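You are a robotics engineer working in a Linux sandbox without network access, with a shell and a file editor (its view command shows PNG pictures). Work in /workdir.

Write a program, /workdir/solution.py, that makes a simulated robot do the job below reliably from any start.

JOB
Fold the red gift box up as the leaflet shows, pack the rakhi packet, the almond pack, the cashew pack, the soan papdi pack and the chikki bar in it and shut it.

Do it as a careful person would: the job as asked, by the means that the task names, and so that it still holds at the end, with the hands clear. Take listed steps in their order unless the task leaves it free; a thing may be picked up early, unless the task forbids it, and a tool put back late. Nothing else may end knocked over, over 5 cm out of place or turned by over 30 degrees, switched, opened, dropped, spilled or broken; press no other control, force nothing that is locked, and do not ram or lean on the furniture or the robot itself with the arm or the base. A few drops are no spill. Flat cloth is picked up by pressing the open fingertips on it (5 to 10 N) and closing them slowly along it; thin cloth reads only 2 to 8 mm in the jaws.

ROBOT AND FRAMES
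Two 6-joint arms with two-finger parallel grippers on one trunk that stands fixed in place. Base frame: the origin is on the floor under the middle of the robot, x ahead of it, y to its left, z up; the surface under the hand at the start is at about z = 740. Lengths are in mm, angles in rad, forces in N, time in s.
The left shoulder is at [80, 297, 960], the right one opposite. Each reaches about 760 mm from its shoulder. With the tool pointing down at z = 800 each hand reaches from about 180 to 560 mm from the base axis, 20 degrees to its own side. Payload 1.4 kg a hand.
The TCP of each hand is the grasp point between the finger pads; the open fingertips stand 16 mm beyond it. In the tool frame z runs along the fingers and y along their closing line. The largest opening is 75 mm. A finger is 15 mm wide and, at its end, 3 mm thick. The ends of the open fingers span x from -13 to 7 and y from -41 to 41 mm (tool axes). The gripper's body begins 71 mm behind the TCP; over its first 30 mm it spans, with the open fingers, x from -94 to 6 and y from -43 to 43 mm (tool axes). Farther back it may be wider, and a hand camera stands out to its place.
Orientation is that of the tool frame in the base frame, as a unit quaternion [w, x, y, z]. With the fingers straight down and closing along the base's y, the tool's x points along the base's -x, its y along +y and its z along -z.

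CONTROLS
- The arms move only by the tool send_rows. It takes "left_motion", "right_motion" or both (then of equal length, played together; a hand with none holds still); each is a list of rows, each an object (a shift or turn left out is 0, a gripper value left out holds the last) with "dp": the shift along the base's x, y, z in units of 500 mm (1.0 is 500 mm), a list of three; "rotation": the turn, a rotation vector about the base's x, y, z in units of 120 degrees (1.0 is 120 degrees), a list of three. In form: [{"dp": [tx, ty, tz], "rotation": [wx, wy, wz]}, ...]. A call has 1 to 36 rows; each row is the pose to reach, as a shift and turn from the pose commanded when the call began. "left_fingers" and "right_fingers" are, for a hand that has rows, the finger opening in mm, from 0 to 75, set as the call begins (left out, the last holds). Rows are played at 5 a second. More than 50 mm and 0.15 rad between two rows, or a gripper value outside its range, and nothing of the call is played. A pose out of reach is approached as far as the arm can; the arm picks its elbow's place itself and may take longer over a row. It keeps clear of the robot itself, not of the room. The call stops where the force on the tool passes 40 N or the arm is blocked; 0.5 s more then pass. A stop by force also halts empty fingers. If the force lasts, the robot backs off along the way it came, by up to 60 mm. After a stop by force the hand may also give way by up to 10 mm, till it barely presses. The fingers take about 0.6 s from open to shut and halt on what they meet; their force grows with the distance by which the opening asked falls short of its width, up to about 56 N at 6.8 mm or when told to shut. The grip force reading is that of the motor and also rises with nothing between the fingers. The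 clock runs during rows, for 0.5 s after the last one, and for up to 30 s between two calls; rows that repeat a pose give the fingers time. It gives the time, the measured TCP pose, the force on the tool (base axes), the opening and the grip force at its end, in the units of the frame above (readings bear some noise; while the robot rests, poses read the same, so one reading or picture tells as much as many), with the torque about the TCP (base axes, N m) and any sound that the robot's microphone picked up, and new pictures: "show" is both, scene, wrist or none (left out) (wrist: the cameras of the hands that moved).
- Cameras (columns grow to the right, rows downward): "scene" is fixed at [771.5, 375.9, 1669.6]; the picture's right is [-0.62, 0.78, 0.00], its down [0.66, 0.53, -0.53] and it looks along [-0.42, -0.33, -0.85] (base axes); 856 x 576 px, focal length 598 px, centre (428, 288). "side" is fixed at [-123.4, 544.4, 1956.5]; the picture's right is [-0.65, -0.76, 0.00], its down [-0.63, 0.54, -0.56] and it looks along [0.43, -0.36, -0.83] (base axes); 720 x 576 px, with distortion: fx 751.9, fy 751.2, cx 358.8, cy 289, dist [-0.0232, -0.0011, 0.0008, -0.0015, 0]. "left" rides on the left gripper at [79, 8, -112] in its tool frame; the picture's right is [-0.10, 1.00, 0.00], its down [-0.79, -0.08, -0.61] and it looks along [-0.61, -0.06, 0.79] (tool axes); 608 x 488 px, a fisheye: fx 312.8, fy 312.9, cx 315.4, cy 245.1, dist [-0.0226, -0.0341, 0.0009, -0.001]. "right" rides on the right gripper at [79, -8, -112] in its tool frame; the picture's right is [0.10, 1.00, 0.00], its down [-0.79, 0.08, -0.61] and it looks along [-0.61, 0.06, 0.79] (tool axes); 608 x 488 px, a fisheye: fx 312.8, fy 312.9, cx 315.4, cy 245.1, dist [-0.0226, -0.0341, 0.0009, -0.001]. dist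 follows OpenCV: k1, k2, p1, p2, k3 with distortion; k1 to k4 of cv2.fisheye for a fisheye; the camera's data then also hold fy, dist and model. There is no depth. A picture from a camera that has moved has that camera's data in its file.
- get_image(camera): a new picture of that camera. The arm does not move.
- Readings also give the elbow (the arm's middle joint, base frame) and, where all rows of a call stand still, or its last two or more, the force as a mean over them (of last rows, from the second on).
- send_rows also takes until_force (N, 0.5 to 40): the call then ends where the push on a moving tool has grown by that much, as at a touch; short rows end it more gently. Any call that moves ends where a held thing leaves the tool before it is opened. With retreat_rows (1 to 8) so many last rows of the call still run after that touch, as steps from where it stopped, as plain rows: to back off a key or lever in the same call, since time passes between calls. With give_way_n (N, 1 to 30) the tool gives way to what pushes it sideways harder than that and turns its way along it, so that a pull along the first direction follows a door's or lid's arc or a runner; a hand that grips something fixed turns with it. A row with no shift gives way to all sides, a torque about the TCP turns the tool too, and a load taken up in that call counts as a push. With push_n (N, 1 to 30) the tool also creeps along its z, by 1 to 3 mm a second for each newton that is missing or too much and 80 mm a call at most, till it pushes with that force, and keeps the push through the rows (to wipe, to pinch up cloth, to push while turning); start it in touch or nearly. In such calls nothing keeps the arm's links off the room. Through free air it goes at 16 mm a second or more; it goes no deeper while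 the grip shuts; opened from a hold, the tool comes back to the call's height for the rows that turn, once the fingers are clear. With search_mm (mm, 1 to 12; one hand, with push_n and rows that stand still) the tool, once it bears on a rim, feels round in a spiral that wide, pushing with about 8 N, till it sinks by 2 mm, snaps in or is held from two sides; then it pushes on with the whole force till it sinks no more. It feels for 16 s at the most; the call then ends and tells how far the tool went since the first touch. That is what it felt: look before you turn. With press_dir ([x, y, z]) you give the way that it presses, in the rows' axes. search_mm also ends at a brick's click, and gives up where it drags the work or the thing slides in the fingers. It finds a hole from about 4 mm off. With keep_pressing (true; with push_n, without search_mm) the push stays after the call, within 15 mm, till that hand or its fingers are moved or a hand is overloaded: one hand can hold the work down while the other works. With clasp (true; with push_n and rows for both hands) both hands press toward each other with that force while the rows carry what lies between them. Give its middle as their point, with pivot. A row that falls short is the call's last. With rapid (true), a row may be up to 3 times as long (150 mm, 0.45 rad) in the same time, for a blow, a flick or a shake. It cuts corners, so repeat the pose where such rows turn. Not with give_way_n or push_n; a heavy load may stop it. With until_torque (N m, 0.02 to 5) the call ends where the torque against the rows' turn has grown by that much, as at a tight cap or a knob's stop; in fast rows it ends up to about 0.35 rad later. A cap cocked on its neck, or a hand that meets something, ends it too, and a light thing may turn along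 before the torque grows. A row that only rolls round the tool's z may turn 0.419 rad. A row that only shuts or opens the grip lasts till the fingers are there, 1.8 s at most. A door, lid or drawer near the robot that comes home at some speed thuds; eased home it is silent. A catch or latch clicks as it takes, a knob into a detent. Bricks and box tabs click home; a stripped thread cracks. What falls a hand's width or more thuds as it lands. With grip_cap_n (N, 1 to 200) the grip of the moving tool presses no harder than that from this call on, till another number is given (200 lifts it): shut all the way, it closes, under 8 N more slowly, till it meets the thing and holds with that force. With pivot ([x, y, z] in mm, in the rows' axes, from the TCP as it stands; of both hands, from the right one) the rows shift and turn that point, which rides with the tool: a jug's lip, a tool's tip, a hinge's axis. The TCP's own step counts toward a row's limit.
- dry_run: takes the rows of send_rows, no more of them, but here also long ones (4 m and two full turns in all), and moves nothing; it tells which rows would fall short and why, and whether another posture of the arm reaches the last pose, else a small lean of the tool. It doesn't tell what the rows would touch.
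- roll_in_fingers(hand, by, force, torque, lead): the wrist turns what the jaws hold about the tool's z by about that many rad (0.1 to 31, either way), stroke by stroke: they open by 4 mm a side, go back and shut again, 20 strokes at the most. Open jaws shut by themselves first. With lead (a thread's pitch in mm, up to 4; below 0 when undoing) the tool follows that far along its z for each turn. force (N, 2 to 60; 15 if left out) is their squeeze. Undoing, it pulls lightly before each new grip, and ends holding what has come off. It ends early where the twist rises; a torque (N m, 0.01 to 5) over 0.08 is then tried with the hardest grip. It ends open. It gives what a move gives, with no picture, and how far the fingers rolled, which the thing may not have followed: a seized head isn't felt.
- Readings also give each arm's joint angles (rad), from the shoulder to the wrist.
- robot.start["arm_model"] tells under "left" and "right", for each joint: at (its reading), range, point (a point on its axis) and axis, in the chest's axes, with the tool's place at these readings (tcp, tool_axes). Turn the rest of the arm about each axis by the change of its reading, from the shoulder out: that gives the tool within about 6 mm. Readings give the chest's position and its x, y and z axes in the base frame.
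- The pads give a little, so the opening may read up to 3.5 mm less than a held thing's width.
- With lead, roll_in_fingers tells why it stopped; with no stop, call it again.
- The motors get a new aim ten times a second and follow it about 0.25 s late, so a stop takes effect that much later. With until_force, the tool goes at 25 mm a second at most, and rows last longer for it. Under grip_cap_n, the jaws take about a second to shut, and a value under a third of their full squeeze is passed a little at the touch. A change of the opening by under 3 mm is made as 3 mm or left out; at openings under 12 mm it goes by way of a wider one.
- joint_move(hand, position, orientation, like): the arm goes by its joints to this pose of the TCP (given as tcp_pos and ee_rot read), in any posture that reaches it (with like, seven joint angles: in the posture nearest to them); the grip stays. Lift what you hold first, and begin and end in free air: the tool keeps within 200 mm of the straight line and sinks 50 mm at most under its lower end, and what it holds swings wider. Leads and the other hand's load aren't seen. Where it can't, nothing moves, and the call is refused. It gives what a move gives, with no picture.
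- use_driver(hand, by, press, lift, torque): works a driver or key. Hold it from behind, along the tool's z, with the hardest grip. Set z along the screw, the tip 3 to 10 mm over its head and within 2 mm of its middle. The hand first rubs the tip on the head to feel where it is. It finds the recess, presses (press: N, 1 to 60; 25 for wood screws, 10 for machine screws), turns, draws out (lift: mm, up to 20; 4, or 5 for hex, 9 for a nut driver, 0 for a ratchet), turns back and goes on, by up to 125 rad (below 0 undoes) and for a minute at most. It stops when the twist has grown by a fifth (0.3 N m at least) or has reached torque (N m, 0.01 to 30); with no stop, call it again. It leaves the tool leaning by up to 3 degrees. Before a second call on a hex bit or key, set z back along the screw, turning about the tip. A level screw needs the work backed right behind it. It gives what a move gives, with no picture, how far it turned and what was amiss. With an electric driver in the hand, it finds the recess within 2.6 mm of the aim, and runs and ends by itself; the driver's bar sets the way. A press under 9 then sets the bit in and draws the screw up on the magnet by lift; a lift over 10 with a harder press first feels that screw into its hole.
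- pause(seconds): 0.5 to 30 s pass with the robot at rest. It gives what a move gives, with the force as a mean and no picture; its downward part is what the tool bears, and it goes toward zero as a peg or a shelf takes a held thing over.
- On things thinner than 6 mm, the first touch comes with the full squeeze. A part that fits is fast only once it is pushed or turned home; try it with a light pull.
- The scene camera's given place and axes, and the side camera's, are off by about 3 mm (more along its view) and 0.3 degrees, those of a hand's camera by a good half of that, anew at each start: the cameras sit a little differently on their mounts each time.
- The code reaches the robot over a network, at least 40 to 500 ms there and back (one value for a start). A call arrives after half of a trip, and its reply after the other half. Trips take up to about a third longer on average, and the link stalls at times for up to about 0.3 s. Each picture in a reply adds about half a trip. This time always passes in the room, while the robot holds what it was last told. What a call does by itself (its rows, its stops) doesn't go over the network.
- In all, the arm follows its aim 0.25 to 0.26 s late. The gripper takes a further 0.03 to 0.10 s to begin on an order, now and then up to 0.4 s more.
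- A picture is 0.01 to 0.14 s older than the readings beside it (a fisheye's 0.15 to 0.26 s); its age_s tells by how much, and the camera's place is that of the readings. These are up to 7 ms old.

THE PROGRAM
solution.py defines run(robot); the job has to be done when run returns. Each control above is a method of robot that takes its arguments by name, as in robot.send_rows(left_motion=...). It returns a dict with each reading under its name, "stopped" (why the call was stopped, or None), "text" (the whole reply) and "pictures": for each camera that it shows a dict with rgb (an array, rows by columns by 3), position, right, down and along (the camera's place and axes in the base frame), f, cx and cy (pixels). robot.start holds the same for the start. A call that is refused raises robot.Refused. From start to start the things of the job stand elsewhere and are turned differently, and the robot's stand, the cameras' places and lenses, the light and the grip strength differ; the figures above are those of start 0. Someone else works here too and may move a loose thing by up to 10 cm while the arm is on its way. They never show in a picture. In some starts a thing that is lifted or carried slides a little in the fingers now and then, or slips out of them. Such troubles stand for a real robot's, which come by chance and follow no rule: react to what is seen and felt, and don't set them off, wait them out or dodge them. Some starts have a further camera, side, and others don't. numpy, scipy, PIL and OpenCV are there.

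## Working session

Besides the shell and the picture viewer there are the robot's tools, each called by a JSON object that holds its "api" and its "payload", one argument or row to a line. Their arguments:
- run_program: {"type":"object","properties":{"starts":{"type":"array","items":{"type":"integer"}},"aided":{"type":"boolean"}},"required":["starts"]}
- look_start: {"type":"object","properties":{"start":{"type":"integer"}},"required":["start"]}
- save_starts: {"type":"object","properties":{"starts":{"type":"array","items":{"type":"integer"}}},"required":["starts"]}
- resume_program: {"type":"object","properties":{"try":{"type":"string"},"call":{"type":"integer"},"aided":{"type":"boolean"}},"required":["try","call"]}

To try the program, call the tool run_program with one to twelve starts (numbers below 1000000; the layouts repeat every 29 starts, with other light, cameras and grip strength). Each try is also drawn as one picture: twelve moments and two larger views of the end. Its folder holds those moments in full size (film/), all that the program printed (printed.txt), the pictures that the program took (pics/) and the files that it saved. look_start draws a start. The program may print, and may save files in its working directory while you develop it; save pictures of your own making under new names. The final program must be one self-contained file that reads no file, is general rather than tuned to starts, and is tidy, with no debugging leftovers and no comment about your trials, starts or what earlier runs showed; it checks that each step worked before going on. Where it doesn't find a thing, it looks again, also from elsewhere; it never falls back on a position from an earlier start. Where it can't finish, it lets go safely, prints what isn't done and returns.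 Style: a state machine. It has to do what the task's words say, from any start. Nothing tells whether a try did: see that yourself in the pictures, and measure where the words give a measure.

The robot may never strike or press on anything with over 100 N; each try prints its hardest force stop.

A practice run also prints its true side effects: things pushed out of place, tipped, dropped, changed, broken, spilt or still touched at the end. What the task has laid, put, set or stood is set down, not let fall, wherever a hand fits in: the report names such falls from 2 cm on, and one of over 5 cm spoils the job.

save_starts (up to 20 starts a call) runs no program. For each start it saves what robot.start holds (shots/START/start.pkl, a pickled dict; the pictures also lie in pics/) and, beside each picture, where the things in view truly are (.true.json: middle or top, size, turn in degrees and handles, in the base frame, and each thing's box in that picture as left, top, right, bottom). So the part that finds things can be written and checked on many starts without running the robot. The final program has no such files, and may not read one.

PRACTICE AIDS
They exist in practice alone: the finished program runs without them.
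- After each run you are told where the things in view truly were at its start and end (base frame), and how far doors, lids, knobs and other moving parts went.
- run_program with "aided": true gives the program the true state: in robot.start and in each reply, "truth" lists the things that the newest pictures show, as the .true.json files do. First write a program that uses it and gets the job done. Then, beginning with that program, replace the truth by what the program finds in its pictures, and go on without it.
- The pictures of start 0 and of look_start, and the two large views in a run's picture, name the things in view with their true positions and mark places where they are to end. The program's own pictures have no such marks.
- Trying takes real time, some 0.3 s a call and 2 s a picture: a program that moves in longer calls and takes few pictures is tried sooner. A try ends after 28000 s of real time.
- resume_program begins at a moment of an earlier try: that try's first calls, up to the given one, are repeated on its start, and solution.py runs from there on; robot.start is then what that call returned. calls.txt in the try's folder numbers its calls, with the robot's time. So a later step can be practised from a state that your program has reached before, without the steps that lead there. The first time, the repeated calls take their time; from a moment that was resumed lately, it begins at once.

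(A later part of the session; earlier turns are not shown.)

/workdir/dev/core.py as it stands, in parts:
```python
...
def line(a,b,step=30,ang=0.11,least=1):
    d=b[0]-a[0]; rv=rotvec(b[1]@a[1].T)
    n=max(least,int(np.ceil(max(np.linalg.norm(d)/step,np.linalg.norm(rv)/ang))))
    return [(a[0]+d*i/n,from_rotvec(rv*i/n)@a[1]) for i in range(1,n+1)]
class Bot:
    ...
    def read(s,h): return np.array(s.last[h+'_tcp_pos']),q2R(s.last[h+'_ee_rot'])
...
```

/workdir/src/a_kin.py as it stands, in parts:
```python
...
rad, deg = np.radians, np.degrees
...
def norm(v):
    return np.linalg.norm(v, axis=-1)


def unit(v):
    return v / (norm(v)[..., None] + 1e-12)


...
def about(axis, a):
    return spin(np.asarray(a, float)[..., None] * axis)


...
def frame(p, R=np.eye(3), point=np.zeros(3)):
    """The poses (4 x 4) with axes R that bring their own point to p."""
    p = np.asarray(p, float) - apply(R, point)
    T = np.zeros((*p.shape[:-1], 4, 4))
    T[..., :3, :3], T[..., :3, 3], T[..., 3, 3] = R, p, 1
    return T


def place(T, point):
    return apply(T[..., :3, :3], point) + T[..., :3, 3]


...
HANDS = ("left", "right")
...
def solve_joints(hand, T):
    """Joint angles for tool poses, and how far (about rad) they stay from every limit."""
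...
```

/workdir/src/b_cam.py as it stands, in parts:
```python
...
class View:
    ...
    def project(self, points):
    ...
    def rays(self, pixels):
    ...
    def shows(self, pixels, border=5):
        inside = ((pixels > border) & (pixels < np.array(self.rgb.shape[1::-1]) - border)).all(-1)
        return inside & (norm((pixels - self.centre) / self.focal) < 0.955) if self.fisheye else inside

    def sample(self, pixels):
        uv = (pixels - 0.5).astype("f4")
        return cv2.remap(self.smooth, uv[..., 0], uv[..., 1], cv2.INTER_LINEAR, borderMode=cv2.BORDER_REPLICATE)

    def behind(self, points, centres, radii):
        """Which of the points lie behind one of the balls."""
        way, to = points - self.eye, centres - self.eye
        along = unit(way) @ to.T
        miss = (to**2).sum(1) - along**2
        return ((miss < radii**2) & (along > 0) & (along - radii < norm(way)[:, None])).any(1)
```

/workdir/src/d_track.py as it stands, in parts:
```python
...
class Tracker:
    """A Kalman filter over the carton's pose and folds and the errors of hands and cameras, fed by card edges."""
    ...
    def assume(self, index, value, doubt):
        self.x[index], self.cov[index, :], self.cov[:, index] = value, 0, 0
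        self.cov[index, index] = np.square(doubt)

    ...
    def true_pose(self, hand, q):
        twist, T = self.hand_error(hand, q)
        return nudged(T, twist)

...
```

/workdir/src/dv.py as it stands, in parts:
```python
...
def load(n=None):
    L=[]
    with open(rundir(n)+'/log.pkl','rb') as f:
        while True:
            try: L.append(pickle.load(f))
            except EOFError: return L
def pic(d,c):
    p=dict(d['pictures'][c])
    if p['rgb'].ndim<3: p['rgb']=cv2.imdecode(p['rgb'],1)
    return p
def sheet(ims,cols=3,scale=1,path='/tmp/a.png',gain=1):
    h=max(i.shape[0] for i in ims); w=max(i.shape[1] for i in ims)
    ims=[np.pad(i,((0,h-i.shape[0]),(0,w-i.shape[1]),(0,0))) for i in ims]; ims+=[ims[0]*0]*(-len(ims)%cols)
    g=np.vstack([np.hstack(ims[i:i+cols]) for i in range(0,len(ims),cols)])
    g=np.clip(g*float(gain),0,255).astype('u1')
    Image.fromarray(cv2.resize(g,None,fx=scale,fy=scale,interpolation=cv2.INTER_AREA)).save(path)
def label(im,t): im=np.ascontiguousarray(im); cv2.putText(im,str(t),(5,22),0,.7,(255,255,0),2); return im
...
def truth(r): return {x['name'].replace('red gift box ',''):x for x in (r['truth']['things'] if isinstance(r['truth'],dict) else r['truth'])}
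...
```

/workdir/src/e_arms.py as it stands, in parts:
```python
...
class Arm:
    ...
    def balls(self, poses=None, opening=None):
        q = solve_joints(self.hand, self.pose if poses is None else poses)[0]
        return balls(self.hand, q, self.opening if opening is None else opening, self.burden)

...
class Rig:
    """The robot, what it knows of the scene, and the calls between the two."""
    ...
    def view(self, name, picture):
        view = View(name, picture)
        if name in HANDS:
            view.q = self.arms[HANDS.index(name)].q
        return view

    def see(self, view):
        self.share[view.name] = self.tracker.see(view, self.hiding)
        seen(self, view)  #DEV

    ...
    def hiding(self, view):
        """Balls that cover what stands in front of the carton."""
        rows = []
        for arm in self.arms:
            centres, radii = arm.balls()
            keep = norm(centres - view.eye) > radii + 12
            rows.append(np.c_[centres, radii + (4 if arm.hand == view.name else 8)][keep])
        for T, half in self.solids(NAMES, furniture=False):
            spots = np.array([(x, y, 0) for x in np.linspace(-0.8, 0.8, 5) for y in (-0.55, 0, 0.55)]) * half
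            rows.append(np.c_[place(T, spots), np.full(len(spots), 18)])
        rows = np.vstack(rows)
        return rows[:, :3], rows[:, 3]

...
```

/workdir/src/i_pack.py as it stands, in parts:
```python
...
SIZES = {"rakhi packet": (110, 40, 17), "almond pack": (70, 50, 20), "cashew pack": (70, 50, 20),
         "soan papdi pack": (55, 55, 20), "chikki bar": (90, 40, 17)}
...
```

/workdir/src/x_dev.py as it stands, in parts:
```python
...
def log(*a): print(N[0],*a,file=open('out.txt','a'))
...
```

View /tmp/a.png

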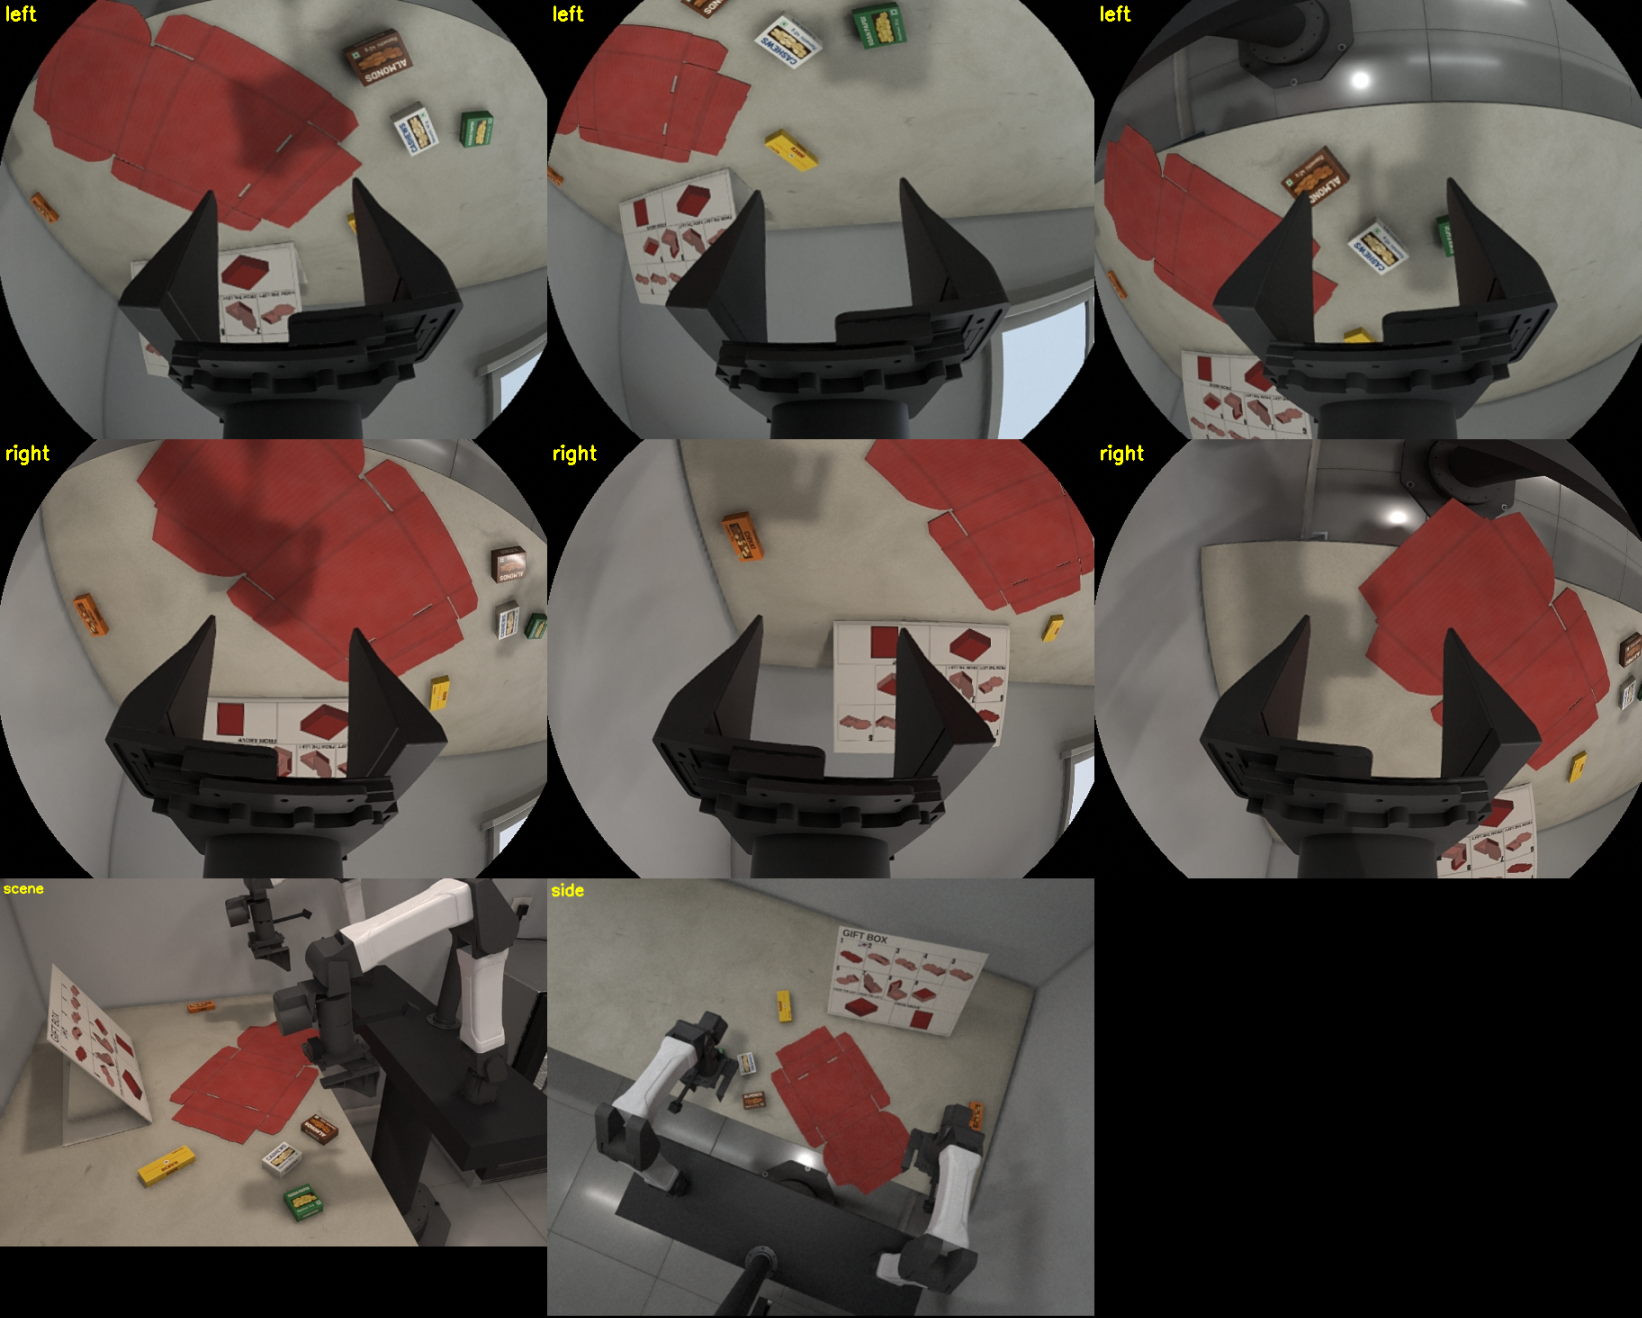

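```bash
cd /workdir/src && python3 - <<'E'
import re
s=open('b_cam.py').read()
s=s.replace('''    def behind(self, points, centres, radii):''','''    def hidden(self, points, centres, radii):
        """Which of the points are out of the picture or behind one of the balls."""
        flat = points.reshape(-1, 3)
        return (~self.shows(self.project(flat), 2) | self.behind(flat, centres, radii)).reshape(points.shape[:-1])

    def behind(self, points, centres, radii):''')
open('b_cam.py','w').write(s)
s=open('e_arms.py').read()
s=s.replace('''        if name in HANDS:
            view.q = self.arms[HANDS.index(name)].q
        return view
''','''        view.postures = {arm.hand: (arm.q, arm.opening, arm.burden) for arm in self.arms}
        view.q = view.postures[name][0] if name in HANDS else None
        return view
''')
s=s.replace('''        for arm in self.arms:
            centres, radii = arm.balls()
            keep = norm(centres - view.eye) > radii + 12
            rows.append(np.c_[centres, radii + (4 if arm.hand == view.name else 8)][keep])
''','''        for hand, (q, opening, burden) in view.postures.items():
            centres, radii = balls(hand, solve_joints(hand, self.tracker.true_pose(hand, q))[0], opening, burden)
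            keep = norm(centres - view.eye) > radii + 12
            rows.append(np.c_[centres, radii + (4 if hand == view.name else 8)][keep])
''')
open('e_arms.py','w').write(s)
E
cat > dr.py <<'E'
# offline replay helpers
from dv import *
import builtins,importlib
for k_ in('log','note','record','seen'): setattr(builtins,k_,lambda *a,**k:None)
from i_pack import *
SURV=[58,59,62,65,66,69,71,75,78,83]
class Fake:
    def __init__(s,d): s.start=d
def tpose(t): return frame(t['centre'],about(Z,rad(t['yaw'])))
def views_of(rig,L):
    V=[]
    for d in L:
        rig.reply=d
        for c in d['pictures']: v=rig.view(c,pic(d,c)); v.d=d; V.append(v)
    return V
def calibrated(n):
    L=load(f'40_{n}'); rig=Rig(Fake(L[0])); V=views_of(rig,L); T=truth(L[0]); t=rig.tracker
    for v in V:
        t.x=next(e['state'][0] for e in L if 'state' in e and e['n']>v.d['n']).copy() if v.d is not L[-1] else t.x
    b=T['red gift box']; rig.tracker=t=Tracker()
    for a in rig.arms: a.tracker=t
    t.assume([0,1,2],[*b['centre'][:2],rad(b['yaw'])],[2,2,.01])
    for v in V: t.see(v,rig.hiding)
    return rig,V,T
E
cat > /tmp/v.py <<'E'
from dr import *
D={k:[] for k in list(SIZES)+['card','table']}
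for n in SURV:
    rig,V,T=calibrated(n); W={}
    g=np.stack(np.meshgrid(np.arange(360,620,12.),np.arange(-380,600,12.),[740.],indexing='ij'),-1).reshape(-1,3)
    for v in V:
        v.h=rig.hiding(v); p=g[~v.hidden(g,*v.h)]; c=v.sample(v.project(p)[None])[0]; c=c[c[:,0]<1.35*c[:,1]]; v.tab=c; W.setdefault(v.name,[]).append(c)
    print(n,[(v.name[:2],int(np.median(v.tab[:,1]))) for v in V])
    W={k:np.median(np.vstack(w),0) for k,w in W.items()}
    for v in V:
        def tone(c): c=np.log((c+8)/(W[v.name]+8)); return np.c_[c[:,0]-c[:,1],c[:,1]-c[:,2],c.mean(1)]
        D['table'].append(tone(v.tab[::20]))
        for k,sz in SIZES.items():
            if k not in T: continue
            q=np.array(list(product(np.linspace(-1,1,11),np.linspace(-1,1,7)))); q=np.c_[q*(np.array(sz[:2])/2-4),np.full(len(q),sz[2]/2)]
            p=place(tpose(T[k]),q); p=p[~v.hidden(p,*v.h)]
            if len(p): D[k].append(tone(v.sample(v.project(p)[None])[0]))
        p=place(rig.tracker.box,np.array(list(product(range(-80,81,40),range(-100,300,40),[3.])))); p=p[~v.hidden(p,*v.h)]
        if len(p): D['card'].append(tone(v.sample(v.project(p)[None])[0]))
ims=[]
for ax in((0,1),(0,2),(1,2)):
    im=np.zeros((600,600,3),'u1')
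    for a in np.arange(-1.5,2.1,.5):
        cv2.line(im,(int(250+a*160),0),(int(250+a*160),600),(60,60,60) if a else (130,130,130)); cv2.line(im,(0,int(350-a*160)),(600,int(350-a*160)),(60,60,60) if a else (130,130,130))
    for (k,d),col in zip(D.items(),[(255,255,0),(160,90,200),(80,160,255),(0,220,0),(255,140,0),(255,0,0),(255,255,255)]):
        d=np.vstack(d); i=np.clip(350-d[:,ax[1]]*160,0,599).astype(int); j=np.clip(250+d[:,ax[0]]*160,0,599).astype(int); im[i,j]=col
        if ax==(0,1): print(k,np.percentile(d,[15,50,85],axis=0).T.round(2).tolist())
    ims.append(label(im,ax))
sheet(ims,3)
E
PYTHONPATH=$PYTHONPATH:. python3 /tmp/v.py | sed 's/[(),'"'"']//g'
```

```text
58 [sc 146 ri 161 le 143 si 110 le 151 le 147 le 151 ri 125 ri 117 ri 124 sc 144 si 115]
59 [sc 148 ri 196 le 138 si 117 le 136 le 119 le 114 ri 177 ri 181 ri 175 sc 145 si 115]
62 [sc 105 ri 144 le 124 si 123 le 161 le 130 le 125 ri 127 ri 112 ri 123 sc 106 si 129]
65 [sc 143 ri 130 le 142 si 117 le 127 le 130 le 126 ri 136 ri 137 ri 136 sc 142 si 121]
66 [sc 125 ri 136 le 137 si 133 le 142 le 122 le 138 ri 129 ri 131 ri 131 sc 136 si 131]
69 [sc 135 ri 148 le 126 si 127 le 142 le 140 le 129 ri 144 ri 140 ri 140 sc 130 si 121]
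71 [sc 135 ri 151 le 164 si 135 le 176 le 158 le 154 ri 152 ri 146 ri 142 sc 130 si 132]
75 [sc 120 ri 120 le 137 si 116 le 129 le 131 le 131 ri 118 ri 119 ri 121 sc 126 si 125]
78 [sc 161 ri 177 le 136 si 162 le 152 le 134 le 144 ri 177 ri 197 ri 163 sc 161 si 157]
83 [sc 144 ri 156 le 126 si 138 le 141 le 137 le 122 ri 166 ri 137 ri 150 sc 139 si 138]
rakhi packet [[0.11 0.14 0.18] [0.45 0.83 1.02] [-0.36 -0.14 0.03]]
almond pack [[0.07 0.22 0.4] [-0.02 0.08 0.33] [-0.89 -0.45 -0.09]]
cashew pack [[-0.06 -0.02 0.06] [-0.11 -0.05 0.13] [-0.13 0.11 0.3]]
soan papdi pack [[-0.49 -0.23 0.05] [0.09 0.28 0.48] [-0.67 -0.27 0.04]]
chikki bar [[0.32 0.46 0.52] [0.33 0.48 0.64] [-0.84 -0.55 -0.37]]
card [[0.75 0.8 0.83] [-0.03 -0.01 0.0] [-0.72 -0.59 -0.5]]
table [[-0.02 -0.01 0.01] [-0.03 -0.01 0.01] [-0.24 -0.0 0.1]]
```

View /tmp/a.png

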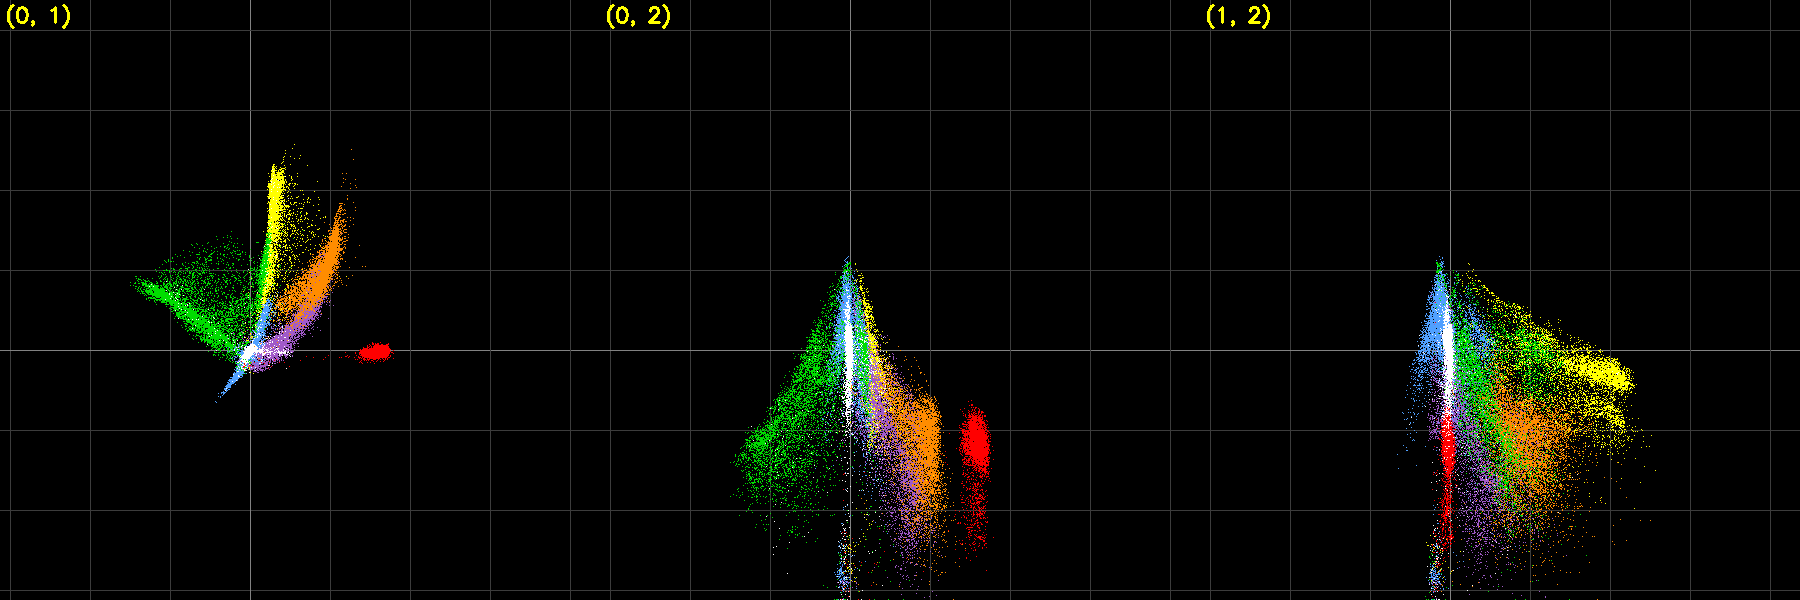

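```bash
cd /workdir/src && cat > /tmp/v.py <<'E'
from dr import *
from scipy.optimize import least_squares
# leaflet: rectify using a plane fit from picked corners in two fixed views
rig,V,T=calibrated(71)
sc=[v for v in V if v.name=='scene'][-1]; si=[v for v in V if v.name=='side'][-1]; r=[v for v in V if v.name=='right'][2]; l=[v for v in V if v.name=='left'][2]
pickle.dump([(v.name,v.pose) for v in V],open('/tmp/p.pkl','wb'))
sheet([cv2.resize(sc.rgb[40:400,60:420],None,fx=2,fy=2),cv2.resize(si.rgb[150:510,60:420],None,fx=2,fy=2)],2,gain=1.3)
E
PYTHONPATH=$PYTHONPATH:. python3 /tmp/v.py
```

```text
(no output)
```

View /tmp/a.png

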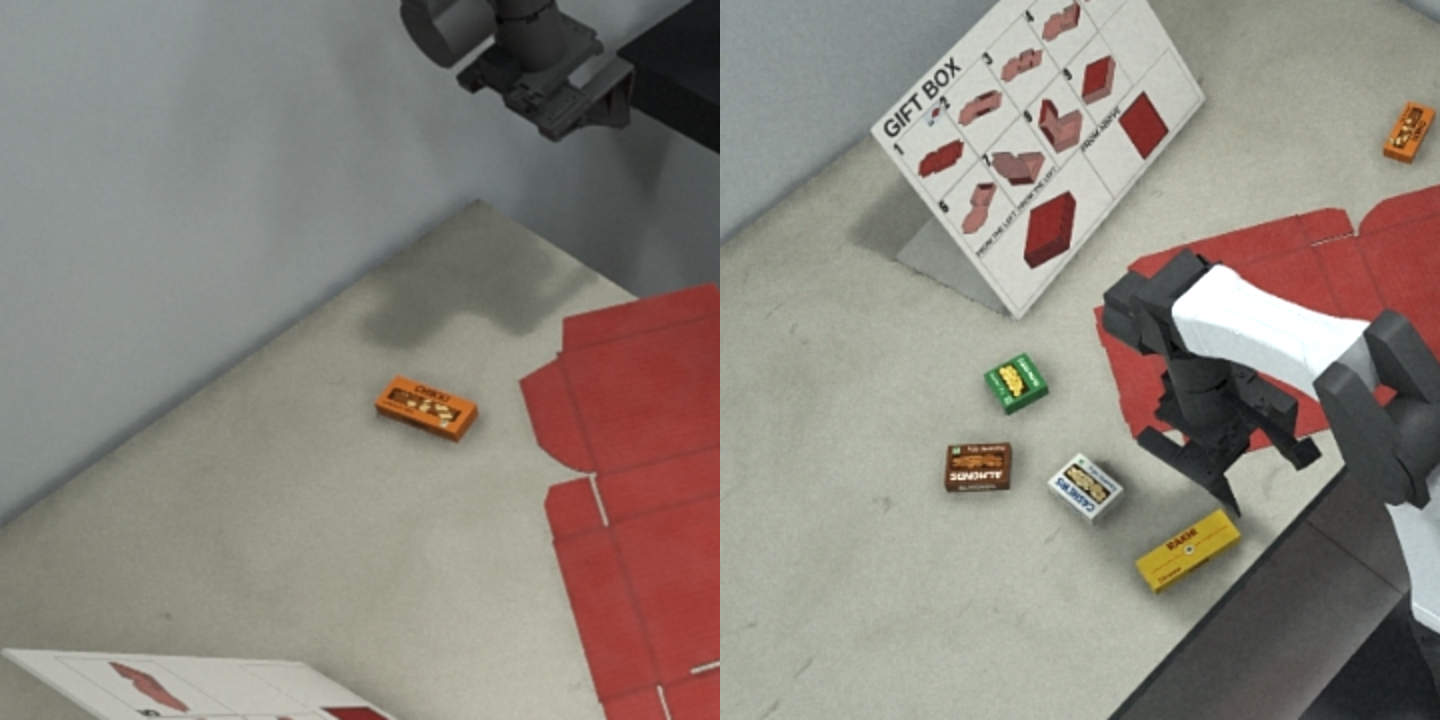

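```bash
cd /workdir/src && cat > /tmp/v.py <<'E'
from dr import *
rig,V,T=calibrated(71)
si=[v for v in V if v.name=='side'][-1]
def hit(px,p0,n): r=si.rays(np.array(px,float)); return si.eye+r*((p0-si.eye)@n)/(r@n)
A=hit((208,309.5),Z*741,Z); B=hit((303,199),Z*741,Z); e=unit(A-B); C=hit((135,215.5),A,e); print(A,B,C,norm(A-B),norm(C-A),deg(np.arccos(unit(C-A)[2])),deg(np.arctan2(e[1],e[0])))
up=unit(C-A); M=(A+B)/2
a,b=np.meshgrid(np.arange(250,-250,-1.),np.arange(380,-20,-1.)); P=M+a[...,None]*e+b[...,None]*up
ims=[]
for v in [si,[v for v in V if v.name=='side'][0],[v for v in V if v.name=='right'][2]]:
    im=v.sample(v.project(P)).astype('u1'); ims.append(im)
c=v.sample(si.project(P)) if 0 else si.sample(si.project(P)); red=((c[...,0]-c[...,1:].max(-1))/(c[...,0]+12)>.17).astype('u1')
n,lab,st,cen=cv2.connectedComponentsWithStats(red)
for s,c_ in zip(st[1:],cen[1:]): print(round(250-c_[0]),round(380-c_[1]),s[2:])
sheet(ims,3,gain=1.2)
E
PYTHONPATH=$PYTHONPATH:. python3 /tmp/v.py
```

```text
[771.1 244.2 741. ] [ 839.8 -171.9  741. ] [919.6 268.7 996.7] 421.6968802178222 296.76116174920156 30.481343197576226 99.37938278266856
132 258 [ 8  6 39]
-83 224 [  67   28 1134]
-162 225 [  64   27 1070]
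80 223 [  62   28 1006]
0 224 [ 61  27 920]
161 213 [  67   32 1377]
6 131 [  57   70 2420]
85 132 [  58   57 1819]
-81 137 [  67   45 2093]
160 136 [  64   36 1217]
101 46 [ 105   73 5003]
-101 43 [  60   68 3981]
```

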